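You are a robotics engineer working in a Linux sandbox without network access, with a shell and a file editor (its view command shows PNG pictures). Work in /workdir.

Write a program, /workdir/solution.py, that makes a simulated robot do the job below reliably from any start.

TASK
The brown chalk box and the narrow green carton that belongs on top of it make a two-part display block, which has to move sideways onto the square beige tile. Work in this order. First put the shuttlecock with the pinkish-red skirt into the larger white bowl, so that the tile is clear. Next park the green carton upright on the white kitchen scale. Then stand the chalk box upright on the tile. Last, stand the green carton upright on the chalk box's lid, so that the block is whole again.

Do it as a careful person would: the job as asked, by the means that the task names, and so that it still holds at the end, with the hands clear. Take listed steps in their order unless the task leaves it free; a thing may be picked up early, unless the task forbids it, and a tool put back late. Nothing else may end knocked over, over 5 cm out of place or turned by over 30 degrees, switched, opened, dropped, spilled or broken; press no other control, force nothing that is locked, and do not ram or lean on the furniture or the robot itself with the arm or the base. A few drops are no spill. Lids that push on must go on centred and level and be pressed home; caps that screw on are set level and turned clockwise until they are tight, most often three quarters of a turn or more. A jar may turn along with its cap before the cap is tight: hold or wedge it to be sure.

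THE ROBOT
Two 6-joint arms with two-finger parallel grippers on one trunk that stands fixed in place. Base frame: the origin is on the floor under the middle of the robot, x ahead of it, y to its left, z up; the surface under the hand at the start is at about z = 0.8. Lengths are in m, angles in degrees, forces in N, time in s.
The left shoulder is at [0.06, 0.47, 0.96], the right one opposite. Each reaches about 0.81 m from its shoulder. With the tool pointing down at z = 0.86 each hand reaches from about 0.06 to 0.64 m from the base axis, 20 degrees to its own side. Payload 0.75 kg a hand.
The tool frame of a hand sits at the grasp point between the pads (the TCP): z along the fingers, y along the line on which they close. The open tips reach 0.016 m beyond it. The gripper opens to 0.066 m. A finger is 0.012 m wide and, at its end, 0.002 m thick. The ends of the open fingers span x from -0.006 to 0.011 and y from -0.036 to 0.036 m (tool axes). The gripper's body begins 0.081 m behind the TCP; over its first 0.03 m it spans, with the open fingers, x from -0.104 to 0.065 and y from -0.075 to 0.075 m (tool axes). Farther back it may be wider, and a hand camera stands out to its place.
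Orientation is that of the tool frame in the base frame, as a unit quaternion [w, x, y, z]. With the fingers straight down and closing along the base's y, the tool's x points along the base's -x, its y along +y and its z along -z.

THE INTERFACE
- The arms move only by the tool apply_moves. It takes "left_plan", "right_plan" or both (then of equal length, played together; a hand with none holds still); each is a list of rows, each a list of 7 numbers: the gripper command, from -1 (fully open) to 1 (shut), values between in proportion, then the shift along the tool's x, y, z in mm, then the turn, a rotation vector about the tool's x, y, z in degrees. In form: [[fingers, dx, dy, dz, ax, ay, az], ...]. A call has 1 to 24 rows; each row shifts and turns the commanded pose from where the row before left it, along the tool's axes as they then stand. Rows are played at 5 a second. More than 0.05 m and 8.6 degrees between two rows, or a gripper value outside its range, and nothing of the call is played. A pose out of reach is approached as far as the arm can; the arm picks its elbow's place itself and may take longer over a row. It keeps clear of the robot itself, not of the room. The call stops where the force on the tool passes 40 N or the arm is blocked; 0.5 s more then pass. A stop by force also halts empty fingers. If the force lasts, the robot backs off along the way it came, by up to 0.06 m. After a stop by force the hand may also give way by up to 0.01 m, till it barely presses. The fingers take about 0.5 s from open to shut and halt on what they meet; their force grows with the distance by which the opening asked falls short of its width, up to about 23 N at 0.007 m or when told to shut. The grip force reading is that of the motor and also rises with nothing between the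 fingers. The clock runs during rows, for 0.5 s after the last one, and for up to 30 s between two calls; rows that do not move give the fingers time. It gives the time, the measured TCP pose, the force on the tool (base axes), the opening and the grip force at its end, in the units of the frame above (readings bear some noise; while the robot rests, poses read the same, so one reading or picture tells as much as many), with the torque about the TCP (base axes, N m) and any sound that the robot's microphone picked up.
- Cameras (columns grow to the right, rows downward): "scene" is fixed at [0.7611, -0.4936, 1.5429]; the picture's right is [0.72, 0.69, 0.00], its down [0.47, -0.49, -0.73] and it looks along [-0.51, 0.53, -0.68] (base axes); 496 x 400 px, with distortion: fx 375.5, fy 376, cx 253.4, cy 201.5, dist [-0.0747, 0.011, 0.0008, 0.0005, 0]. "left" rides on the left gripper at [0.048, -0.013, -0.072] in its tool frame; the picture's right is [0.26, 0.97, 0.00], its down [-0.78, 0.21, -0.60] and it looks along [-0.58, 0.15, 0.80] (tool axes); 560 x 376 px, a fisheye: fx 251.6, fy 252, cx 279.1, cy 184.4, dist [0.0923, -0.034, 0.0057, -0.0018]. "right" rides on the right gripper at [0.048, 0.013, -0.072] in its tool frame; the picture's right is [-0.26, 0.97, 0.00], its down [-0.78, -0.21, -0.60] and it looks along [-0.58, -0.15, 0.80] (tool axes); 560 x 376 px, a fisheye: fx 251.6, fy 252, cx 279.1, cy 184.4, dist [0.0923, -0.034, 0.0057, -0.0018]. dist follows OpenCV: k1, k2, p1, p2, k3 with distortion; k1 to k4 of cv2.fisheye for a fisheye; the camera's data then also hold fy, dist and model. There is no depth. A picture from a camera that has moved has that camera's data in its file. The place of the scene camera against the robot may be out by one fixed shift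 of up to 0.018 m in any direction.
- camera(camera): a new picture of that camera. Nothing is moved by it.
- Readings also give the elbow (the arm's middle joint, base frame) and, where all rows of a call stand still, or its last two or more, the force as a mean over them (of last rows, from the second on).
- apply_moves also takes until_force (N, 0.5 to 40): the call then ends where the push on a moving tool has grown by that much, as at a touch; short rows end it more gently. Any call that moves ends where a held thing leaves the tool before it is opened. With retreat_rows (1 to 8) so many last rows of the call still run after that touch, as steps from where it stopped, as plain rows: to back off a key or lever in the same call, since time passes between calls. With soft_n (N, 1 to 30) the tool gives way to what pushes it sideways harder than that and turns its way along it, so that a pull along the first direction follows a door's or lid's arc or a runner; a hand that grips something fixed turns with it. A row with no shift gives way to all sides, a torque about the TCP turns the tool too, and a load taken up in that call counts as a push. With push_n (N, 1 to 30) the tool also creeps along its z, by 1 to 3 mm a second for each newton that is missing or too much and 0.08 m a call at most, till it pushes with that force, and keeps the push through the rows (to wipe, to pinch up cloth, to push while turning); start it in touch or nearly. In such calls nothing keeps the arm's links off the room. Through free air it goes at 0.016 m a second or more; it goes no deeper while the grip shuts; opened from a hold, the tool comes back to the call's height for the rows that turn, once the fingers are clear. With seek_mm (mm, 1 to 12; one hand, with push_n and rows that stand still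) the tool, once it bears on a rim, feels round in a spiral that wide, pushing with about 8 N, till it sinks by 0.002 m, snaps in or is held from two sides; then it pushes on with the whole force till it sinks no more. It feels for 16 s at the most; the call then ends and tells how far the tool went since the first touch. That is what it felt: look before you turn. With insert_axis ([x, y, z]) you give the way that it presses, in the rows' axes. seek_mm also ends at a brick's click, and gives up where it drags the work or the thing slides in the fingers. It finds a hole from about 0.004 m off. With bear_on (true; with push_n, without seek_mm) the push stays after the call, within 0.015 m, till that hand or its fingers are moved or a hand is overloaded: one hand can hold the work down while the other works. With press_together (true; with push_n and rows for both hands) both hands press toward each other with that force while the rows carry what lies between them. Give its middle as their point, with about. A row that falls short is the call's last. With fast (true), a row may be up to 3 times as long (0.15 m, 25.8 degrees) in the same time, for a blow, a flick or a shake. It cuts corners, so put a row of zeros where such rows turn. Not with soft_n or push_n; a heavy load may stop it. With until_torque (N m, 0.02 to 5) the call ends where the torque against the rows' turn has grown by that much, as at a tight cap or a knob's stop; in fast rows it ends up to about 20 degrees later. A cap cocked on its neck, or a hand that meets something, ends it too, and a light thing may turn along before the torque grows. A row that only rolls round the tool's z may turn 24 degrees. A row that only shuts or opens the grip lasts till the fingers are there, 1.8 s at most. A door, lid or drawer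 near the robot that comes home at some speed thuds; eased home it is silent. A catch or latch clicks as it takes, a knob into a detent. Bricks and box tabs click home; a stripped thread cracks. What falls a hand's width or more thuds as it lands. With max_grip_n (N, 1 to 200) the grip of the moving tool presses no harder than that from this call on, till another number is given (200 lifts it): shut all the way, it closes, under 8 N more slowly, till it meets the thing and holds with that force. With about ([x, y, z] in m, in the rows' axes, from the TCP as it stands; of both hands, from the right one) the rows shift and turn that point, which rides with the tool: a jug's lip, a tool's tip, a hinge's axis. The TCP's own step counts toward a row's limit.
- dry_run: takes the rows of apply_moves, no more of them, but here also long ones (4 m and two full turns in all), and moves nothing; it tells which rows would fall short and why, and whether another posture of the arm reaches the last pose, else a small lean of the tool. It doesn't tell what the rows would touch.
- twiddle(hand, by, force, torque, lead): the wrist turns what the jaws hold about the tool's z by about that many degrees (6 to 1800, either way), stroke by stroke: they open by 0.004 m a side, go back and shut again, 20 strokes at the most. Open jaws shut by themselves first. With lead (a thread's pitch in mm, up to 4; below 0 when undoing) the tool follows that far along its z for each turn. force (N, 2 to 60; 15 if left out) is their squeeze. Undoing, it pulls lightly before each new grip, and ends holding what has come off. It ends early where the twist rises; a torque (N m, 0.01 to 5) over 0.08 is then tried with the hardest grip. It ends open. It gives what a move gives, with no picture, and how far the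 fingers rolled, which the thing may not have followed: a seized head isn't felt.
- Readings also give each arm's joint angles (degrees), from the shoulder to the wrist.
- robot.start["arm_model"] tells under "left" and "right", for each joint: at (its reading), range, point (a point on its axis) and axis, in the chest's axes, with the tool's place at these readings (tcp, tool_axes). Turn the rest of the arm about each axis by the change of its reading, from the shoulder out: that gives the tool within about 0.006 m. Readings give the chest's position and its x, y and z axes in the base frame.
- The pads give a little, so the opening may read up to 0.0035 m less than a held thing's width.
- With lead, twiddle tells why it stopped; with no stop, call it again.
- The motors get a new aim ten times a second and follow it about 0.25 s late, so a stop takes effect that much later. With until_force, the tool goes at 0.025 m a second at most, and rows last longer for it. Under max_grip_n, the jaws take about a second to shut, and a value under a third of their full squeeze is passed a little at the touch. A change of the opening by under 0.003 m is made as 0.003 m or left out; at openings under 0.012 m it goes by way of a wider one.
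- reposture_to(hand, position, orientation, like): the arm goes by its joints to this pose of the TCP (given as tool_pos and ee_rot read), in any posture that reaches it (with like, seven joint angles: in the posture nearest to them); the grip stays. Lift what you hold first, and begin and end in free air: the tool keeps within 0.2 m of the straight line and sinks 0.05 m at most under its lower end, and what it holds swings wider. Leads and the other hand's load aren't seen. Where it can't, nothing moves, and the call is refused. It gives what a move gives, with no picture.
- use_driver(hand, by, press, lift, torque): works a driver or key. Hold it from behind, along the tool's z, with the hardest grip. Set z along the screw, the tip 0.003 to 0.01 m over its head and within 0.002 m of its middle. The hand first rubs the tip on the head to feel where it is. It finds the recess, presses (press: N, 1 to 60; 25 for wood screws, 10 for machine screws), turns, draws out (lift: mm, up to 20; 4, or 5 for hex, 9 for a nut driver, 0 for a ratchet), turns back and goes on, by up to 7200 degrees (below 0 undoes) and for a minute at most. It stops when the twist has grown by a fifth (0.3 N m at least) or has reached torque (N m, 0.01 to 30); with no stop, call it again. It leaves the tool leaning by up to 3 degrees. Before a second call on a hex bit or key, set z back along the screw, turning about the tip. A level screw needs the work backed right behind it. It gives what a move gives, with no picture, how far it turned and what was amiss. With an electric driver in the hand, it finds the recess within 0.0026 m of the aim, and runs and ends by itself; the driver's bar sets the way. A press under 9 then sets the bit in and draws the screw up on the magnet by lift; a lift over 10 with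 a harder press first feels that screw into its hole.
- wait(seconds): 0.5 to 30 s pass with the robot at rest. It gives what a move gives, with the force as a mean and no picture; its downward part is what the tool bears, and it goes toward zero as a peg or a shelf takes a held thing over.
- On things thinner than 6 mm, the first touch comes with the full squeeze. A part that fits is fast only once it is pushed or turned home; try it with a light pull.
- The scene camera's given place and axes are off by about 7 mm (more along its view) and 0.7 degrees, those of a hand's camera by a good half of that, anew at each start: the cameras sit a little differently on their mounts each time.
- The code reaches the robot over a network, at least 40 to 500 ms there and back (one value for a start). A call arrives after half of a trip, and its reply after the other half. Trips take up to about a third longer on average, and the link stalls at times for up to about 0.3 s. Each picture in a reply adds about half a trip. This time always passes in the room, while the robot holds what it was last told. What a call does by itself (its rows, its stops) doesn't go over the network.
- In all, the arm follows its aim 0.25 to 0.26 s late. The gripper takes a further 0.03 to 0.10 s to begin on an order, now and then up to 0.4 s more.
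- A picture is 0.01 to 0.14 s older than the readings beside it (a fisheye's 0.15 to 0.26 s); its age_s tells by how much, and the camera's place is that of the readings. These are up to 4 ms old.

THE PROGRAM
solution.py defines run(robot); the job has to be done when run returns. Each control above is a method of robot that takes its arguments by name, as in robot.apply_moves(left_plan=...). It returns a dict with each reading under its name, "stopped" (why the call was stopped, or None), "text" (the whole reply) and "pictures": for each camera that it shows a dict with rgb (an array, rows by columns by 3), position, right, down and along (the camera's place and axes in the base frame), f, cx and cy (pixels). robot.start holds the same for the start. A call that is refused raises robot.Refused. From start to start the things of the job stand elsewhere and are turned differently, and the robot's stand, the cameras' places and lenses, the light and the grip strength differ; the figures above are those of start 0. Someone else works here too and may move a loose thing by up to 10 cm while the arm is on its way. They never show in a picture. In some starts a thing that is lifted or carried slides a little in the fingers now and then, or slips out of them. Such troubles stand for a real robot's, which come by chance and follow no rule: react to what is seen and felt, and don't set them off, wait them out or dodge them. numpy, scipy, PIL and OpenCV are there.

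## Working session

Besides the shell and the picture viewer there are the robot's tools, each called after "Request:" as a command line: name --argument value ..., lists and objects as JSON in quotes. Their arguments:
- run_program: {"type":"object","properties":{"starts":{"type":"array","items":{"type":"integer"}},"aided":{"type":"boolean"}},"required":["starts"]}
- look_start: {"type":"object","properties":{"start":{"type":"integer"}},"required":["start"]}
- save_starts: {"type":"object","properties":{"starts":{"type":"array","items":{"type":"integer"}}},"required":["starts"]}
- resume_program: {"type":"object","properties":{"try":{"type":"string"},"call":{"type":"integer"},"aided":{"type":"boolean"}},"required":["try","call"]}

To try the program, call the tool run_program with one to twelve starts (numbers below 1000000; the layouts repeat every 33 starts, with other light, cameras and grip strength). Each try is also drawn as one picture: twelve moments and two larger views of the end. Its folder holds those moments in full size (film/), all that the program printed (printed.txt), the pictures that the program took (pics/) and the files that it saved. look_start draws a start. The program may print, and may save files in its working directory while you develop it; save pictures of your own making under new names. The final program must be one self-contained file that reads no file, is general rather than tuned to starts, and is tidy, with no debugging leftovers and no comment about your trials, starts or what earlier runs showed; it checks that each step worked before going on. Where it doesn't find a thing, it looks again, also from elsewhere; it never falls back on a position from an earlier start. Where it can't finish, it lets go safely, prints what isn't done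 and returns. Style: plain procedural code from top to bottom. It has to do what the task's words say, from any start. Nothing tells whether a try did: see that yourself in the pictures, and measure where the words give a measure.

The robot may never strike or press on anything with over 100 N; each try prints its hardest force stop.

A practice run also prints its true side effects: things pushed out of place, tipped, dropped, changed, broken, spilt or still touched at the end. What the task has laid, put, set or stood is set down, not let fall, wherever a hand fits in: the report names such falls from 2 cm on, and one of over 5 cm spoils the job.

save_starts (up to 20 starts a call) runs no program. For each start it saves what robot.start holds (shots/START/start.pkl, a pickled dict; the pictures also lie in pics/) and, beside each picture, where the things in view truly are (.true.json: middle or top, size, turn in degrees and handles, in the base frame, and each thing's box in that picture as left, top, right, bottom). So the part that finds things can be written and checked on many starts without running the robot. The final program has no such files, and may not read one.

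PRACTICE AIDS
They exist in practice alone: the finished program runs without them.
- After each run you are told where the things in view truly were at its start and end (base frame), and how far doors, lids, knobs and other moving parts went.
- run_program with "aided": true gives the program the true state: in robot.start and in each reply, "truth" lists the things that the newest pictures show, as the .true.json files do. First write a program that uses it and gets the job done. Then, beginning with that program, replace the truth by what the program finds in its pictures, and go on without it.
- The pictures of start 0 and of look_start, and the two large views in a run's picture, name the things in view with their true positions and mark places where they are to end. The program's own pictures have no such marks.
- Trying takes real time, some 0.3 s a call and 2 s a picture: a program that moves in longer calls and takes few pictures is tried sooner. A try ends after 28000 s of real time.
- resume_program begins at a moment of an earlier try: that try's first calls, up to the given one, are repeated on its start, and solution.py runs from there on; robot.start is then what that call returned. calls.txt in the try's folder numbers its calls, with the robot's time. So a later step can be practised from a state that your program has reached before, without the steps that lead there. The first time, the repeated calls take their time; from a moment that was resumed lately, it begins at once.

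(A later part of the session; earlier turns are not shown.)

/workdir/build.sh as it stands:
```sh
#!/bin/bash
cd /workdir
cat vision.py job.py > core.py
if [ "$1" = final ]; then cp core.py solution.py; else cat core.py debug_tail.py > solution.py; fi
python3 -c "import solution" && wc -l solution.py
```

Request:
run_program --starts '[101,102,103,105]' --aided true

```text
start 101: the program ran to its end; ended at 205 s after 155 calls; force stops 0; side effects: none; picture: runs/019_start101/film.png
truly, at the start (base frame, m): pink shuttlecock middle [0.311, -0.012, 0.831], turned -84.0 degrees; mixing bowl middle [0.379, -0.172, 0.834], turned 154.0 degrees; gel carton middle [0.473, 0.232, 0.986], turned -20.0 degrees; kitchen scale pan top [0.368, 0.4, 0.818], turned -90.0 degrees; chalk box middle [0.473, 0.232, 0.858], turned -20.0 degrees; swatch tile middle [0.35, 0.02, 0.806], turned -90.0 degrees; chalk box lid middle [0.473, 0.232, 0.918], turned to -0.0 degrees (shut 0.0, open 170.0); gel carton lid middle [0.473, 0.232, 1.055], turned to -0.0 degrees (shut 0.0, open 170.0); lid middle [0.305, -0.52, 0.848], turned -90.0 degrees; kitchen scale tare button middle [0.264, 0.345, 0.819], slid to -0.0 (shut 0.0, open 0.002); aloe gel jar middle [0.305, -0.52, 0.825], turned -90.0 degrees; water mist bottle trigger middle [0.48, -0.719, 0.98], turned to -0.0 degrees (shut 0.0, open 20.0); kitchen scale middle [0.35, 0.4, 0.809], turned -90.0 degrees; makeup brush middle [0.32, -0.68, 0.816], turned -70.0 degrees; water mist bottle middle [0.48, -0.75, 0.912], turned -90.0 degrees
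truly, at the end (base frame, m): pink shuttlecock middle [0.383, -0.171, 0.838], turned -109.0 degrees; mixing bowl middle [0.379, -0.172, 0.834], turned 154.0 degrees; gel carton middle [0.351, 0.015, 0.998], turned -58.0 degrees; kitchen scale pan top [0.368, 0.4, 0.818], turned -90.0 degrees; chalk box middle [0.351, 0.012, 0.87], turned -58.0 degrees; swatch tile middle [0.35, 0.02, 0.806], turned -90.0 degrees; chalk box lid middle [0.351, 0.012, 0.93], turned to -0.0 degrees (shut 0.0, open 170.0); gel carton lid middle [0.351, 0.015, 1.067], turned to -0.0 degrees (shut 0.0, open 170.0); kitchen scale tare button middle [0.264, 0.345, 0.819], slid to -0.0 (shut 0.0, open 0.002); lid middle [0.305, -0.52, 0.848], turned -90.0 degrees; blue shuttlecock middle [0.655, -0.318, 0.821], turned 25.0 degrees; aloe gel jar middle [0.305, -0.52, 0.825], turned -90.0 degrees; kitchen scale middle [0.35, 0.4, 0.809], turned -90.0 degrees
truly, parts that move: chalk box lid turns from 0 (shut) to 170 (open) degrees: -0 at the start, -0 to -0 on the way, -0 at the end; gel carton lid turns from 0 (shut) to 170 (open) degrees: -0 at the start, -0 to -0 on the way, -0 at the end; kitchen scale tare button slides from 0 (shut) to 2 (open) mm: -0 at the start, -0 to -0 on the way, -0 at the end; water mist bottle trigger turns from 0 (shut) to 20 (open) degrees: -0 at the start, -0 to -0 on the way, -0 at the end
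#155 Done.

start 102: the program ran to its end; ended at 193 s after 153 calls; force stops 0; side effects: none; picture: runs/019_start102/film.png
truly, at the start (base frame, m): pink shuttlecock middle [0.311, -0.062, 0.831], turned -84.0 degrees; mixing bowl middle [0.363, -0.219, 0.834], turned -7.0 degrees; gel carton middle [0.327, 0.165, 0.986], turned -12.0 degrees; kitchen scale pan top [0.368, 0.35, 0.818], turned -90.0 degrees; chalk box middle [0.327, 0.165, 0.858], turned -12.0 degrees; swatch tile middle [0.35, -0.03, 0.806], turned -90.0 degrees; chalk box lid middle [0.327, 0.165, 0.918], turned to -0.0 degrees (shut 0.0, open 170.0); gel carton lid middle [0.327, 0.165, 1.055], turned to -0.0 degrees (shut 0.0, open 170.0); kitchen scale tare button middle [0.264, 0.295, 0.819], slid to -0.0 (shut 0.0, open 0.002); lid middle [0.305, -0.57, 0.848], turned -90.0 degrees; kitchen scale middle [0.35, 0.35, 0.809], turned -90.0 degrees; aloe gel jar middle [0.305, -0.57, 0.825], turned -90.0 degrees
truly, at the end (base frame, m): pink shuttlecock middle [0.366, -0.217, 0.838], turned -112.0 degrees; mixing bowl middle [0.363, -0.219, 0.834], turned -7.0 degrees; gel carton middle [0.345, -0.04, 0.998], turned -61.0 degrees; kitchen scale pan top [0.368, 0.35, 0.818], turned -90.0 degrees; chalk box middle [0.35, -0.033, 0.87], turned -62.0 degrees; swatch tile middle [0.35, -0.03, 0.806], turned -90.0 degrees; chalk box lid middle [0.349, -0.034, 0.93], turned to -0.0 degrees (shut 0.0, open 170.0); gel carton lid middle [0.345, -0.04, 1.067], turned to -0.0 degrees (shut 0.0, open 170.0); kitchen scale tare button middle [0.264, 0.295, 0.819], slid to -0.0 (shut 0.0, open 0.002); kitchen scale middle [0.35, 0.35, 0.809], turned -90.0 degrees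; blue shuttlecock middle [0.655, -0.368, 0.821], turned 25.0 degrees
truly, parts that move: chalk box lid turns from 0 (shut) to 170 (open) degrees: -0 at the start, -0 to -0 on the way, -0 at the end; gel carton lid turns from 0 (shut) to 170 (open) degrees: -0 at the start, -0 to -0 on the way, -0 at the end; kitchen scale tare button slides from 0 (shut) to 2 (open) mm: -0 at the start, -0 to -0 on the way, -0 at the end
#153 Done.

start 103: the program ran to its end; ended at 280 s after 194 calls; force stops 0; side effects: none; picture: runs/019_start103/film.png
truly, at the start (base frame, m): pink shuttlecock middle [0.311, -0.062, 0.831], turned -84.0 degrees; mixing bowl middle [0.341, -0.275, 0.834], turned 89.0 degrees; gel carton middle [0.361, 0.113, 0.986], turned -169.0 degrees; kitchen scale pan top [0.368, 0.35, 0.818], turned -90.0 degrees; chalk box middle [0.361, 0.113, 0.858], turned -169.0 degrees; swatch tile middle [0.35, -0.03, 0.806], turned -90.0 degrees; chalk box lid middle [0.361, 0.113, 0.918], turned to -0.0 degrees (shut 0.0, open 170.0); gel carton lid middle [0.361, 0.113, 1.055], turned to -0.0 degrees (shut 0.0, open 170.0); kitchen scale tare button middle [0.264, 0.295, 0.819], slid to -0.0 (shut 0.0, open 0.002); kitchen scale middle [0.35, 0.35, 0.809], turned -90.0 degrees
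truly, at the end (base frame, m): pink shuttlecock middle [0.345, -0.275, 0.838], turned -94.0 degrees; mixing bowl middle [0.341, -0.275, 0.834], turned 89.0 degrees; gel carton middle [0.356, -0.034, 0.998], turned -148.0 degrees; kitchen scale pan top [0.368, 0.35, 0.818], turned -90.0 degrees; chalk box middle [0.352, -0.036, 0.87], turned 118.0 degrees; swatch tile middle [0.35, -0.031, 0.806], turned -90.0 degrees; chalk box lid middle [0.352, -0.036, 0.93], turned to -0.0 degrees (shut 0.0, open 170.0); gel carton lid middle [0.356, -0.033, 1.067], turned to -0.0 degrees (shut 0.0, open 170.0); kitchen scale tare button middle [0.264, 0.295, 0.819], slid to -0.0 (shut 0.0, open 0.002); kitchen scale middle [0.35, 0.35, 0.809], turned -90.0 degrees; blue shuttlecock middle [0.654, -0.368, 0.821], turned 25.0 degrees
truly, parts that move: chalk box lid turns from 0 (shut) to 170 (open) degrees: -0 at the start, -0 to 0.6 on the way, -0 at the end; gel carton lid turns from 0 (shut) to 170 (open) degrees: -0 at the start, -0 to -0 on the way, -0 at the end; kitchen scale tare button slides from 0 (shut) to 2 (open) mm: -0 at the start, -0 to -0 on the way, -0 at the end
#95 stand box on tile: stopped in row 1 (left hand): the held thing left the tool; the commanded pose is now the m
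#194 Done.

start 105: the program ran to its end; ended at 206 s after 152 calls; force stops 0; side effects: none; picture: runs/019_start105/film.png
truly, at the start (base frame, m): pink shuttlecock middle [0.311, -0.012, 0.831], turned -84.0 degrees; mixing bowl middle [0.442, -0.197, 0.834], turned -4.0 degrees; gel carton middle [0.453, 0.16, 0.986], turned -94.0 degrees; kitchen scale pan top [0.368, 0.4, 0.818], turned -90.0 degrees; chalk box middle [0.453, 0.16, 0.858], turned -94.0 degrees; swatch tile middle [0.35, 0.02, 0.806], turned -90.0 degrees; chalk box lid middle [0.453, 0.16, 0.918], turned to -0.0 degrees (shut 0.0, open 170.0); gel carton lid middle [0.452, 0.16, 1.055], turned to -0.0 degrees (shut 0.0, open 170.0); lid middle [0.305, -0.52, 0.848], turned -90.0 degrees; kitchen scale tare button middle [0.264, 0.345, 0.819], slid to -0.0 (shut 0.0, open 0.002); kitchen scale middle [0.35, 0.4, 0.809], turned -90.0 degrees; makeup brush middle [0.32, -0.68, 0.816], turned -70.0 degrees; water mist bottle middle [0.48, -0.75, 0.912], turned -90.0 degrees
truly, at the end (base frame, m): pink shuttlecock middle [0.444, -0.196, 0.838], turned -108.0 degrees; mixing bowl middle [0.442, -0.197, 0.834], turned -4.0 degrees; gel carton middle [0.354, 0.014, 0.998], turned -146.0 degrees; kitchen scale pan top [0.368, 0.4, 0.818], turned -90.0 degrees; chalk box middle [0.351, 0.01, 0.87], turned -57.0 degrees; swatch tile middle [0.35, 0.019, 0.806], turned -90.0 degrees; chalk box lid middle [0.351, 0.01, 0.93], turned to -0.0 degrees (shut 0.0, open 170.0); gel carton lid middle [0.353, 0.015, 1.067], turned to -0.0 degrees (shut 0.0, open 170.0); kitchen scale tare button middle [0.264, 0.345, 0.819], slid to -0.0 (shut 0.0, open 0.002); blue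 shuttlecock middle [0.655, -0.318, 0.821], turned 25.0 degrees; kitchen scale middle [0.35, 0.4, 0.809], turned -90.0 degrees
truly, parts that move: chalk box lid turns from 0 (shut) to 170 (open) degrees: -0 at the start, -0 to -0 on the way, -0 at the end; gel carton lid turns from 0 (shut) to 170 (open) degrees: -0 at the start, -0 to -0 on the way, -0 at the end; kitchen scale tare button slides from 0 (shut) to 2 (open) mm: -0 at the start, -0 to -0 on the way, -0 at the end; gel carton tuck flap turns from 0 (shut) to 80 (open) degrees: 0.1 at the start, 0.1 to 1.1 on the way, 1.1 at the end
#152 Done.
```

```bash
cd /workdir && grep -n "" runs/019_start103/log.txt | sed -n '95,150p' | cut -c1-210
```

```text
95: mv l #92 [0 0 52] -> [352 117 911] F [0 1 -14] g58.1 J [94 -20 61 81] N13  {box [356 120 881] -168/3}
96: mv l #93 [0 0 30] -> [354 116 941] F [-2 1 -16] g58.1 J [91 -20 66 78] N13  {box [357 119 910] -168/3}
97: mv l #94 [0 0 35] -> [355 114 983] F [-1 1 -9] g52.0 J [86 -19 72 76] N0  {box [362 114 858] -169/0}
98:   TEXT stopped in row 1 (left hand): the held thing left the tool; the commanded pose is now the measured one
99: mv l #95 [-75 -39 -9] -> [356 113 987] F [0 2 -1] g2.2 J [86 -19 72 76] N0 
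100:!! stand box on tile: stopped in row 1 (left hand): the held thing left the tool; the commanded pose is now the measured one
101: mv l #96 [0 0 0] -> [356 113 987] F [1 3 0] g0.0 J [86 -19 72 76] N0 
102: mv l #97 [0 0 0] -> [356 113 987] F [0 1 0] g66.0 J [86 -19 72 76] N0 
103: mv l #98 [0 0 125] -> [354 114 1114] F [-11 18 -12] g66.0 J [61 -18 95 68] N0 
104: mv l #99 [-65 78 0] -> [294 187 1109] F [8 -13 10] g66.0 J [87 -18 90 72] N0 
105: mv l #100 [-54 -87 61] -> [238 108 1175] F [-6 16 -15] g66.0 J [64 -8 98 41] N0 
106:FIND 23 l r0.24 lean [ 5.  -0.1] box [345 118 798] 9/0 e0.79 f0.55 sh1.00 m1.01 err [-17 4 -2] -2 
107: mv l #102 [19 -4 -164] -> [258 100 1017] F [2 -3 8] g66.0 J [95 -21 72 87] N0 
108:FIND 24 l r0.12 lean [ 3.2 -1.8] box [354 114 795] 12/0 e0.93 f0.61 sh1.00 m1.25 err [-8 0 -5] 1 
109: mv l #104 [96 14 -33] -> [351 116 978] F [-10 13 -3] g66.0 J [89 -19 68 77] N0 
110:FIND 25 l r0.12 lean [ 3.5 -1.4] box [355 112 798] 12/0 e0.91 f0.64 sh0.68 m1.23 err [-7 -2 -2] 1 
111: mv l #106 [4 -4 -15] -> [356 109 966] F [-3 4 3] g66.0 J [89 -19 66 77] N0 
112:FIND 26 l r0.12 lean [ 3.4 -1.3] box [354 112 798] 12/0 e0.87 f0.73 sh0.69 m1.19 err [-8 -2 -2] 1 
113: mv l #108 [-1 3 -23] -> [355 110 945] F [2 -4 7] g66.0 J [92 -20 62 79] N0 
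114:FIND 27 l r0.12 lean [ 2.9 -2.1] box [357 113 797] 13/0 e0.92 f0.70 sh0.83 m1.24 err [-5 -1 -3] 2 
115: mv l #110 [2 3 -2] -> [356 115 938] F [-11 15 -4] g66.0 J [93 -19 62 78] N0 
116:FIND 28 l r0.12 lean [ 2.6 -1.4] box [355 112 798] 13/0 e0.89 f0.70 sh0.80 m1.21 err [-7 -2 -2] 2 
117: mv l #112 [-1 -3 0] -> [356 114 939] F [-6 12 -1] g66.0 J [92 -20 62 79] N0 
118:FIND 29 l r0.12 lean [ 2.1 -2. ] box [357 112 797] 13/0 e0.89 f0.68 sh0.77 m1.21 err [-5 -2 -3] 2 
119: mv l #114 [1 -2 -1] -> [357 113 938] F [-8 15 -4] g66.0 J [92 -20 63 79] N0 
120:FIND 30 l r0.12 lean [ 1.2 -1.9] box [357 111 797] 13/0 e0.90 f0.72 sh0.77 m1.22 err [-5 -3 -3] 2 
121: mv l #116 [0 -1 48] -> [357 110 971] F [-2 6 -8] g66.0 J [85 -19 72 76] N0 
122:FIND 31 l r0.12 lean [ 3.2 -1.5] box [355 111 798] 12/0 e0.88 f0.80 sh0.69 m1.20 err [-7 -3 -2] 1 
123: mv l #118 [-2 1 -8] -> [356 108 965] F [10 -17 2] g66.0 J [87 -19 68 77] N0 
124:FIND 32 l r0.12 lean [ 3.2 -1.5] box [355 111 798] 12/0 e0.85 f0.77 sh0.74 m1.17 err [-7 -3 -2] 1 
125: mv l #120 [-1 3 -22] -> [354 111 947] F [8 -14 3] g66.0 J [91 -19 64 78] N0 
126:FIND 33 l r0.12 lean [ 2.9 -1.9] box [356 112 797] 13/0 e0.88 f0.70 sh0.78 m1.20 err [-6 -2 -3] 2 
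127: mv l #122 [2 1 -14] -> [356 111 942] F [4 -6 5] g66.0 J [92 -20 62 78] N0 
128: mv l #123 [0 1 -15] -> [356 112 930] F [2 -5 7] g66.0 J [94 -20 60 80] N0 
129: mv l #124 [1 0 -11] -> [357 112 919] F [1 -5 7] g66.0 J [95 -21 58 80] N0 
130: mv l #125 [-1 0 -29] -> [358 112 890] F [2 -4 6] g66.0 J [97 -22 54 82] N0 
131: mv l #126 [0 0 0] -> [358 113 889] F [1 -1 7] g58.0 J [98 -22 53 83] N13 
132: mv l #127 [0 0 52] -> [353 118 912] F [-1 1 -16] g58.0 J [94 -20 61 79] N13  {box [356 121 882] -169/3}
133: mv l #128 [0 0 29] -> [354 117 942] F [-1 1 -15] g58.0 J [91 -19 66 77] N13  {box [357 120 911] -169/3}
134: mv l #129 [0 0 170] -> [353 115 1130] F [-14 20 -20] g58.0 J [58 -17 97 67] N13  {box [356 120 1099] -167/1}
135: mv l #130 [-64 77 0] -> [294 188 1125] F [10 -16 6] g58.0 J [84 -17 92 70] N13  {box [300 194 1094] -167/2}
136: mv r #131 [-7 16 -4] -> [279 -232 1072] F [10 6 6] g65.8 J [116 17 63 -42] N0 
137:FIND 34 r r0.12 lean [1.9 3.6] tile [335 -19 793] 6/0 e0.95 f0.51 sh1.00 m1.25 err [-15 12 -7] 6 
138: mv l #133 [-13 -113 -153] -> [279 80 984] F [1 -2 2] g58.0 J [103 4 49 -3] N13  {box [282 83 948] 117/1}
139:FIND 35 r r0.06 lean [1.9 3.7] box [252 81 890] 126/2 e0.89 f0.97 sh0.48 m1.11 err [-30 -2 1] 9 
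140:FIND 36 r r0.12 lean [1.8 3.6] tile [335 -21 794] 6/0 e0.95 f0.81 sh1.00 m1.27 err [-15 10 -6] 6 
141: mv l #135 [83 -102 -44] -> [359 -20 932] F [-14 20 -8] g58.0 J [72 4 54 -3] N13  {box [359 -17 896] 119/1}
142:FIND 37 r r0.03 lean [1.8 3.6] box [342 -6 834] 125/0 e0.79 f0.65 sh1.00 m1.11 err [-17 11 -3] 6 
143:FIND 38 r r0.12 lean [1.8 3.8] tile [334 -20 793] 6/0 e0.95 f0.87 sh0.61 m1.27 err [-16 11 -7] 6 
144: mv l #137 [-9 -12 10] -> [353 -31 942] F [-13 22 -9] g58.0 J [69 4 56 -2] N13  {box [354 -28 906] 118/0}
145:FIND 39 r r0.03 lean [1.8 3.8] box [338 -18 844] 124/0 e0.80 f0.67 sh1.00 m1.12 err [-16 11 -3] 6 
146:FIND 40 r r0.12 lean [1.7 3.9] tile [334 -20 793] 6/0 e0.96 f0.81 sh0.61 m1.28 err [-16 11 -7] 6 
147: mv l #139 [-4 -3 -4] -> [350 -35 940] F [-4 7 -2] g58.0 J [69 4 56 -2] N13  {box [351 -32 905] 118/0}
148: mv l #140 [0 0 -4] -> [350 -37 940] F [2 -2 1] g58.0 J [69 4 56 -2] N13 
149: mv l #141 [0 0 -4] -> [350 -37 936] F [3 -4 2] g58.0 J [69 4 55 -2] N13  {box [352 -34 900] 118/1}
150: mv l #142 [0 0 -4] -> [351 -37 932] F [3 -5 1] g58.0 J [70 4 54 -2] N13  {box [352 -34 896] 118/1}
```

View /workdir/runs/019_start103/film.png

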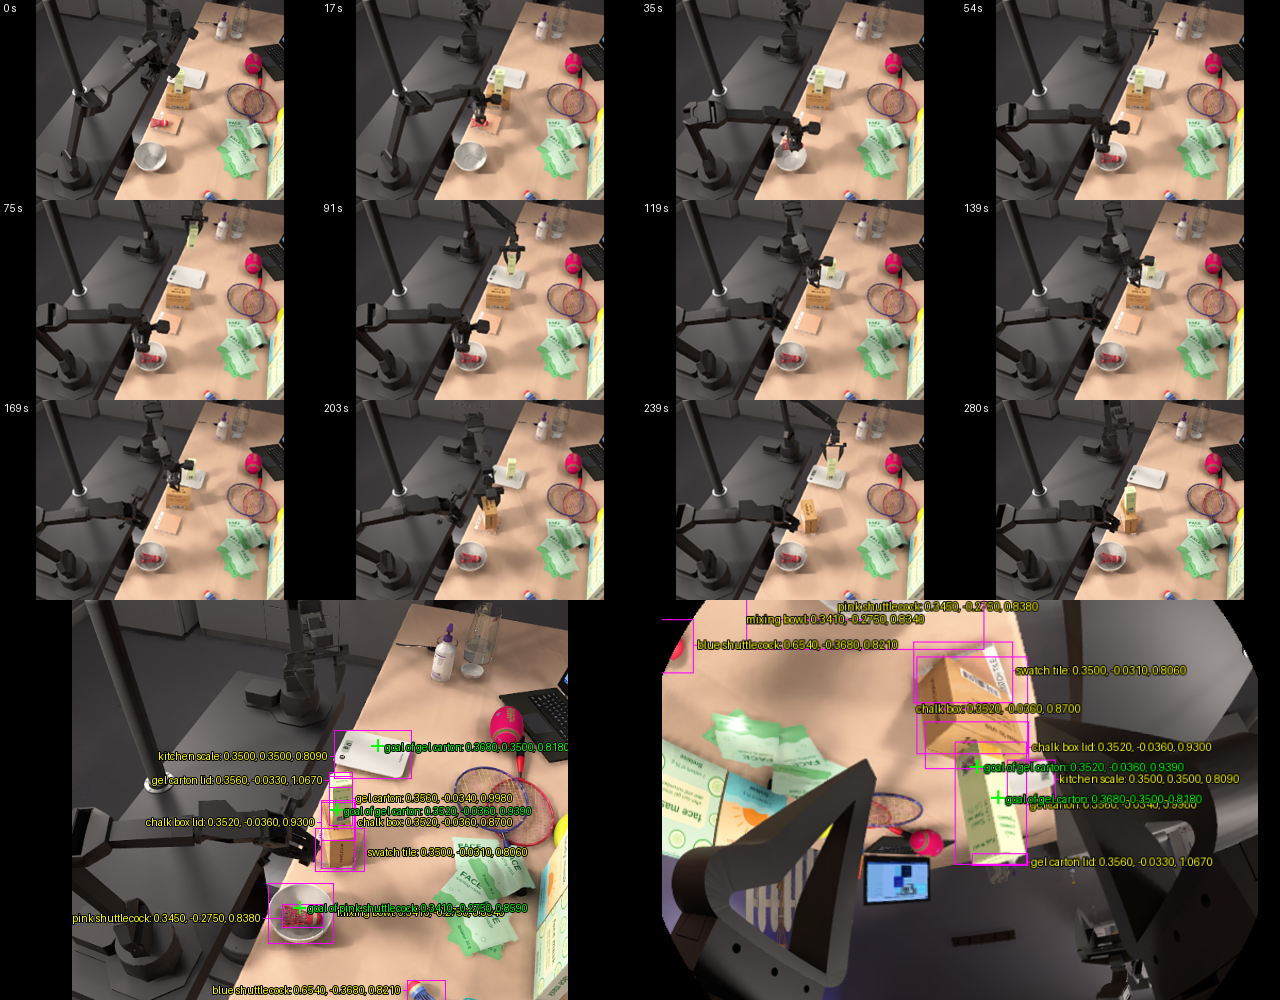

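```bash
cd /workdir && ./build.sh final && grep -n -i -E "truth|pickle|open\(|debug" solution.py; tail -25 solution.py; md5sum solution.py; python3 -m pyflakes solution.py 2>/dev/null
```

```text
912 solution.py
def tried(robot, action, *arguments):
    try:
        action(*arguments)
    except (RuntimeError, robot.Refused) as trouble:
        print(f"{action.__name__.replace('_', ' ')}: {trouble}")
        return False
    return True


def run(robot):
    known, lost = {}, set(SHAPES)
    right, left = (make_arm(robot, side, known, lost) for side in ("right", "left"))
    tried(robot, go, left, *VIEWPOINTS["left"][0][:3])
    steps = [put_shuttlecock_in_bowl, park_carton_on_scale, stand_box_on_tile, stand_carton_on_box]
    for index, step in enumerate(steps):
        arm = left if index else right
        for attempt in range(ATTEMPTS):
            if tried(robot, step, right, left, attempt):
                break
            tried(robot, back_off, arm)
        else:
            tried(robot, put_back, arm)
            print("Not done:", ", ".join(step.__name__.replace("_", " ") for step in steps[index:]))
            return
    print("Done.")
af81d60a472bd36f78a2d5bc0a5ae6d6  solution.py
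```

Request:
run_program --starts '[20,21,22,23,24,25]'

```text
start 20: the program ran to its end; ended at 208 s after 153 calls; force stops 0; side effects: none; picture: runs/020_start20/film.png
truly, at the start (base frame, m): pink shuttlecock middle [0.311, -0.112, 0.831], turned -84.0 degrees; mixing bowl middle [0.321, -0.285, 0.834], turned -12.0 degrees; gel carton middle [0.386, 0.147, 0.986], turned 177.0 degrees; kitchen scale pan top [0.368, 0.3, 0.818], turned -90.0 degrees; chalk box middle [0.386, 0.147, 0.858], turned 177.0 degrees; swatch tile middle [0.35, -0.08, 0.806], turned -90.0 degrees; chalk box lid middle [0.386, 0.147, 0.918], turned to -0.0 degrees (shut 0.0, open 170.0); gel carton lid middle [0.386, 0.147, 1.055], turned to -0.0 degrees (shut 0.0, open 170.0); kitchen scale tare button middle [0.264, 0.245, 0.819], slid to -0.0 (shut 0.0, open 0.002); kitchen scale middle [0.35, 0.3, 0.809], turned -90.0 degrees
truly, at the end (base frame, m): pink shuttlecock middle [0.327, -0.283, 0.838], turned -102.0 degrees; mixing bowl middle [0.321, -0.285, 0.834], turned -12.0 degrees; gel carton middle [0.352, -0.091, 0.998], turned 114.0 degrees; kitchen scale pan top [0.368, 0.3, 0.818], turned -90.0 degrees; chalk box middle [0.35, -0.086, 0.87], turned 117.0 degrees; swatch tile middle [0.35, -0.08, 0.806], turned -90.0 degrees; chalk box lid middle [0.35, -0.086, 0.93], turned to -0.0 degrees (shut 0.0, open 170.0); gel carton lid middle [0.352, -0.091, 1.067], turned to -0.0 degrees (shut 0.0, open 170.0); kitchen scale tare button middle [0.264, 0.245, 0.819], slid to -0.0 (shut 0.0, open 0.002); kitchen scale middle [0.35, 0.3, 0.809], turned -90.0 degrees; blue shuttlecock middle [0.654, -0.418, 0.821], turned 25.0 degrees
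truly, parts that move: chalk box lid turns from 0 (shut) to 170 (open) degrees: -0 at the start, -0 to -0 on the way, -0 at the end; gel carton lid turns from 0 (shut) to 170 (open) degrees: -0 at the start, -0 to -0 on the way, -0 at the end; kitchen scale tare button slides from 0 (shut) to 2 (open) mm: -0 at the start, -0 to -0 on the way, -0 at the end; after sun lotion pump bottle pump slides from 0 (shut) to 13 (open) mm: -0 at the start, -0 to -0 on the way, -0 at the end
Done.

start 21: the program ran to its end; ended at 202 s after 150 calls; force stops 0; side effects: none; picture: runs/020_start21/film.png
truly, at the start (base frame, m): pink shuttlecock middle [0.311, -0.012, 0.831], turned -84.0 degrees; mixing bowl middle [0.451, -0.234, 0.834], turned 102.0 degrees; gel carton middle [0.365, 0.264, 0.986], turned -2.0 degrees; kitchen scale pan top [0.368, 0.4, 0.818], turned -90.0 degrees; chalk box middle [0.365, 0.264, 0.858], turned -2.0 degrees; swatch tile middle [0.35, 0.02, 0.806], turned -90.0 degrees; chalk box lid middle [0.365, 0.263, 0.918], turned to -0.0 degrees (shut 0.0, open 170.0); gel carton lid middle [0.365, 0.263, 1.055], turned to -0.0 degrees (shut 0.0, open 170.0); lid middle [0.305, -0.52, 0.848], turned -90.0 degrees; kitchen scale tare button middle [0.264, 0.345, 0.819], slid to -0.0 (shut 0.0, open 0.002); kitchen scale middle [0.35, 0.4, 0.809], turned -90.0 degrees; aloe gel jar middle [0.305, -0.52, 0.825], turned -90.0 degrees; makeup brush middle [0.32, -0.68, 0.816], turned -70.0 degrees; water mist bottle middle [0.48, -0.75, 0.912], turned -90.0 degrees
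truly, at the end (base frame, m): pink shuttlecock middle [0.455, -0.234, 0.838], turned -105.0 degrees; mixing bowl middle [0.451, -0.234, 0.834], turned 102.0 degrees; gel carton middle [0.355, 0.011, 0.998], turned -56.0 degrees; kitchen scale pan top [0.368, 0.4, 0.818], turned -90.0 degrees; chalk box middle [0.354, 0.012, 0.87], turned -57.0 degrees; swatch tile middle [0.35, 0.02, 0.806], turned -90.0 degrees; chalk box lid middle [0.353, 0.012, 0.93], turned to -0.0 degrees (shut 0.0, open 170.0); gel carton lid middle [0.355, 0.011, 1.067], turned to -0.0 degrees (shut 0.0, open 170.0); kitchen scale tare button middle [0.264, 0.345, 0.819], slid to -0.0 (shut 0.0, open 0.002); lid middle [0.305, -0.52, 0.848], turned -90.0 degrees; blue shuttlecock middle [0.655, -0.318, 0.821], turned 25.0 degrees; aloe gel jar middle [0.305, -0.52, 0.825], turned -90.0 degrees; kitchen scale middle [0.35, 0.4, 0.809], turned -90.0 degrees
truly, parts that move: chalk box lid turns from 0 (shut) to 170 (open) degrees: -0 at the start, -0 to -0 on the way, -0 at the end; gel carton lid turns from 0 (shut) to 170 (open) degrees: -0 at the start, -0 to -0 on the way, -0 at the end; kitchen scale tare button slides from 0 (shut) to 2 (open) mm: -0 at the start, -0 to -0 on the way, -0 at the end
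Done.

start 22: the program ran to its end; ended at 218 s after 153 calls; force stops 0; side effects: none; picture: runs/020_start22/film.png
truly, at the start (base frame, m): pink shuttlecock middle [0.361, -0.012, 0.831], turned -84.0 degrees; mixing bowl middle [0.478, -0.196, 0.834], turned 69.0 degrees; gel carton middle [0.356, 0.244, 0.986], turned 179.0 degrees; kitchen scale pan top [0.418, 0.4, 0.818], turned -90.0 degrees; chalk box middle [0.356, 0.244, 0.858], turned 179.0 degrees; swatch tile middle [0.4, 0.02, 0.806], turned -90.0 degrees; chalk box lid middle [0.356, 0.245, 0.918], turned to -0.0 degrees (shut 0.0, open 170.0); gel carton lid middle [0.356, 0.245, 1.055], turned to -0.0 degrees (shut 0.0, open 170.0); kitchen scale tare button middle [0.314, 0.345, 0.819], slid to -0.0 (shut 0.0, open 0.002); lid middle [0.355, -0.52, 0.848], turned -90.0 degrees; kitchen scale middle [0.4, 0.4, 0.809], turned -90.0 degrees; aloe gel jar middle [0.355, -0.52, 0.825], turned -90.0 degrees; water mist bottle trigger middle [0.53, -0.719, 0.98], turned to -0.0 degrees (shut 0.0, open 20.0); makeup brush middle [0.37, -0.68, 0.816], turned -70.0 degrees
truly, at the end (base frame, m): pink shuttlecock middle [0.482, -0.196, 0.838], turned -107.0 degrees; mixing bowl middle [0.478, -0.196, 0.834], turned 69.0 degrees; gel carton middle [0.399, 0.013, 0.998], turned 122.0 degrees; kitchen scale pan top [0.418, 0.4, 0.818], turned -90.0 degrees; chalk box middle [0.399, 0.015, 0.87], turned 123.0 degrees; swatch tile middle [0.4, 0.019, 0.806], turned -90.0 degrees; chalk box lid middle [0.4, 0.015, 0.93], turned to -0.0 degrees (shut 0.0, open 170.0); gel carton lid middle [0.399, 0.013, 1.067], turned to -0.0 degrees (shut 0.0, open 170.0); kitchen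 scale tare button middle [0.314, 0.345, 0.819], slid to -0.0 (shut 0.0, open 0.002); lid middle [0.355, -0.52, 0.848], turned -90.0 degrees; blue shuttlecock middle [0.705, -0.318, 0.821], turned 25.0 degrees; kitchen scale middle [0.4, 0.4, 0.809], turned -90.0 degrees; aloe gel jar middle [0.355, -0.52, 0.825], turned -90.0 degrees
truly, parts that move: chalk box lid turns from 0 (shut) to 170 (open) degrees: -0 at the start, -0 to -0 on the way, -0 at the end; gel carton lid turns from 0 (shut) to 170 (open) degrees: -0 at the start, -0 to -0 on the way, -0 at the end; kitchen scale tare button slides from 0 (shut) to 2 (open) mm: -0 at the start, -0 to -0 on the way, -0 at the end; water mist bottle trigger turns from 0 (shut) to 20 (open) degrees: -0 at the start, -0 to -0 on the way, -0 at the end
Done.

start 23: the program ran to its end; ended at 203 s after 156 calls; force stops 0; side effects: none; picture: runs/020_start23/film.png
truly, at the start (base frame, m): pink shuttlecock middle [0.261, -0.062, 0.831], turned -84.0 degrees; mixing bowl middle [0.302, -0.239, 0.834], turned -75.0 degrees; gel carton middle [0.371, 0.092, 0.986], turned -171.0 degrees; kitchen scale pan top [0.318, 0.35, 0.818], turned -90.0 degrees; chalk box middle [0.371, 0.092, 0.858], turned -171.0 degrees; swatch tile middle [0.3, -0.03, 0.806], turned -90.0 degrees; chalk box lid middle [0.371, 0.092, 0.918], turned to -0.0 degrees (shut 0.0, open 170.0); gel carton lid middle [0.371, 0.093, 1.055], turned to -0.0 degrees (shut 0.0, open 170.0); kitchen scale tare button middle [0.214, 0.295, 0.819], slid to -0.0 (shut 0.0, open 0.002); kitchen scale middle [0.3, 0.35, 0.809], turned -90.0 degrees
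truly, at the end (base frame, m): pink shuttlecock middle [0.306, -0.238, 0.838], turned -117.0 degrees; mixing bowl middle [0.302, -0.239, 0.834], turned -75.0 degrees; gel carton middle [0.307, -0.035, 0.998], turned -155.0 degrees; kitchen scale pan top [0.318, 0.35, 0.818], turned -90.0 degrees; chalk box middle [0.303, -0.033, 0.87], turned 116.0 degrees; swatch tile middle [0.3, -0.03, 0.806], turned -90.0 degrees; chalk box lid middle [0.304, -0.033, 0.93], turned to -0.0 degrees (shut 0.0, open 170.0); gel carton lid middle [0.306, -0.035, 1.067], turned to -0.0 degrees (shut 0.0, open 170.0); kitchen scale tare button middle [0.214, 0.295, 0.819], slid to -0.0 (shut 0.0, open 0.002); lid middle [0.255, -0.57, 0.848], turned -90.0 degrees; kitchen scale middle [0.3, 0.35, 0.809], turned -90.0 degrees; aloe gel jar middle [0.255, -0.57, 0.825], turned -90.0 degrees; blue shuttlecock middle [0.605, -0.368, 0.821], turned 25.0 degrees
truly, parts that move: chalk box lid turns from 0 (shut) to 170 (open) degrees: -0 at the start, -0 to -0 on the way, -0 at the end; gel carton lid turns from 0 (shut) to 170 (open) degrees: -0 at the start, -0 to -0 on the way, -0 at the end; kitchen scale tare button slides from 0 (shut) to 2 (open) mm: -0 at the start, -0 to -0 on the way, -0 at the end; gel carton tuck flap turns from 0 (shut) to 80 (open) degrees: 0.1 at the start, 0.1 to 1.1 on the way, 1.1 at the end
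Done.

start 24: the program ran to its end; ended at 272 s after 155 calls; force stops 0; side effects: none; picture: runs/020_start24/film.png
truly, at the start (base frame, m): pink shuttlecock middle [0.261, -0.062, 0.831], turned -84.0 degrees; mixing bowl middle [0.421, -0.233, 0.834], turned 169.0 degrees; gel carton middle [0.42, 0.181, 0.986], turned 52.0 degrees; kitchen scale pan top [0.318, 0.35, 0.818], turned -90.0 degrees; chalk box middle [0.42, 0.181, 0.858], turned 52.0 degrees; swatch tile middle [0.3, -0.03, 0.806], turned -90.0 degrees; chalk box lid middle [0.42, 0.181, 0.918], turned to -0.0 degrees (shut 0.0, open 170.0); gel carton lid middle [0.42, 0.181, 1.055], turned to -0.0 degrees (shut 0.0, open 170.0); kitchen scale middle [0.3, 0.35, 0.809], turned -90.0 degrees; kitchen scale tare button middle [0.214, 0.295, 0.819], slid to -0.0 (shut 0.0, open 0.002)
truly, at the end (base frame, m): pink shuttlecock middle [0.423, -0.231, 0.838], turned -120.0 degrees; mixing bowl middle [0.421, -0.233, 0.834], turned 169.0 degrees; gel carton middle [0.304, -0.035, 0.998], turned 28.0 degrees; kitchen scale pan top [0.318, 0.35, 0.818], turned -90.0 degrees; chalk box middle [0.301, -0.034, 0.87], turned -64.0 degrees; swatch tile middle [0.3, -0.03, 0.806], turned -90.0 degrees; chalk box lid middle [0.301, -0.034, 0.93], turned to -0.0 degrees (shut 0.0, open 170.0); gel carton lid middle [0.304, -0.036, 1.067], turned to -0.0 degrees (shut 0.0, open 170.0); kitchen scale tare button middle [0.214, 0.295, 0.819], slid to -0.0 (shut 0.0, open 0.002); lid middle [0.255, -0.57, 0.848], turned -90.0 degrees; kitchen scale middle [0.3, 0.35, 0.809], turned -90.0 degrees; aloe gel jar middle [0.255, -0.57, 0.825], turned -90.0 degrees; blue shuttlecock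 middle [0.605, -0.368, 0.821], turned 25.0 degrees
truly, parts that move: chalk box lid turns from 0 (shut) to 170 (open) degrees: -0 at the start, -0 to -0 on the way, -0 at the end; gel carton lid turns from 0 (shut) to 170 (open) degrees: -0 at the start, -0 to -0 on the way, -0 at the end; kitchen scale tare button slides from 0 (shut) to 2 (open) mm: -0 at the start, -0 to -0 on the way, -0 at the end
Done.

start 25: the program ran to its end; ended at 198 s after 152 calls; force stops 0; side effects: none; picture: runs/020_start25/film.png
truly, at the start (base frame, m): pink shuttlecock middle [0.311, -0.062, 0.831], turned -84.0 degrees; mixing bowl middle [0.382, -0.253, 0.834], turned 40.0 degrees; gel carton middle [0.393, 0.199, 0.986], turned -14.0 degrees; kitchen scale pan top [0.368, 0.35, 0.818], turned -90.0 degrees; chalk box middle [0.393, 0.199, 0.858], turned -14.0 degrees; swatch tile middle [0.35, -0.03, 0.806], turned -90.0 degrees; chalk box lid middle [0.393, 0.199, 0.918], turned to -0.0 degrees (shut 0.0, open 170.0); gel carton lid middle [0.393, 0.199, 1.055], turned to -0.0 degrees (shut 0.0, open 170.0); kitchen scale tare button middle [0.264, 0.295, 0.819], slid to -0.0 (shut 0.0, open 0.002); kitchen scale middle [0.35, 0.35, 0.809], turned -90.0 degrees; lid middle [0.305, -0.57, 0.848], turned -90.0 degrees; aloe gel jar middle [0.305, -0.57, 0.825], turned -90.0 degrees
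truly, at the end (base frame, m): pink shuttlecock middle [0.384, -0.252, 0.838], turned -131.0 degrees; mixing bowl middle [0.382, -0.253, 0.834], turned 40.0 degrees; gel carton middle [0.356, -0.033, 0.998], turned -65.0 degrees; kitchen scale pan top [0.368, 0.35, 0.818], turned -90.0 degrees; chalk box middle [0.352, -0.034, 0.87], turned -62.0 degrees; swatch tile middle [0.35, -0.03, 0.806], turned -90.0 degrees; chalk box lid middle [0.352, -0.034, 0.93], turned to -0.0 degrees (shut 0.0, open 170.0); gel carton lid middle [0.355, -0.033, 1.067], turned to -0.0 degrees (shut 0.0, open 170.0); kitchen scale tare button middle [0.264, 0.295, 0.819], slid to -0.0 (shut 0.0, open 0.002); kitchen scale middle [0.35, 0.35, 0.809], turned -90.0 degrees; blue shuttlecock middle [0.655, -0.368, 0.821], turned 25.0 degrees
truly, parts that move: chalk box lid turns from 0 (shut) to 170 (open) degrees: -0 at the start, -0 to -0 on the way, -0 at the end; gel carton lid turns from 0 (shut) to 170 (open) degrees: -0 at the start, -0 to -0 on the way, -0 at the end; kitchen scale tare button slides from 0 (shut) to 2 (open) mm: -0 at the start, -0 to -0 on the way, -0 at the end
Done.
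```

```bash
cd /workdir && ls runs/020_start20 runs/020_start20/film && python3 - <<'E'
from PIL import Image
ims=[Image.open(f'runs/020_start{s}/film.png').crop((0,0,1280,600)) for s in (20,21,22)]
o=Image.new('RGB',(1280,1800))
for i,m in enumerate(ims): o.paste(m,(0,600*i))
o.save('v/a.png')
ims=[Image.open(f'runs/020_start{s}/film.png').crop((0,0,1280,600)) for s in (23,24,25)]
o=Image.new('RGB',(1280,1800))
for i,m in enumerate(ims): o.paste(m,(0,600*i))
o.save('v/b.png')
E
```

```text
runs/020_start20:
calls.txt
film
film.png
pics
printed.txt
solution.py

runs/020_start20/film:
00_0s.png
01_15s.png
02_28s.png
03_46s.png
04_66s.png
05_84s.png
06_96s.png
07_114s.png
08_136s.png
09_162s.png
10_186s.png
11_208s.png
```

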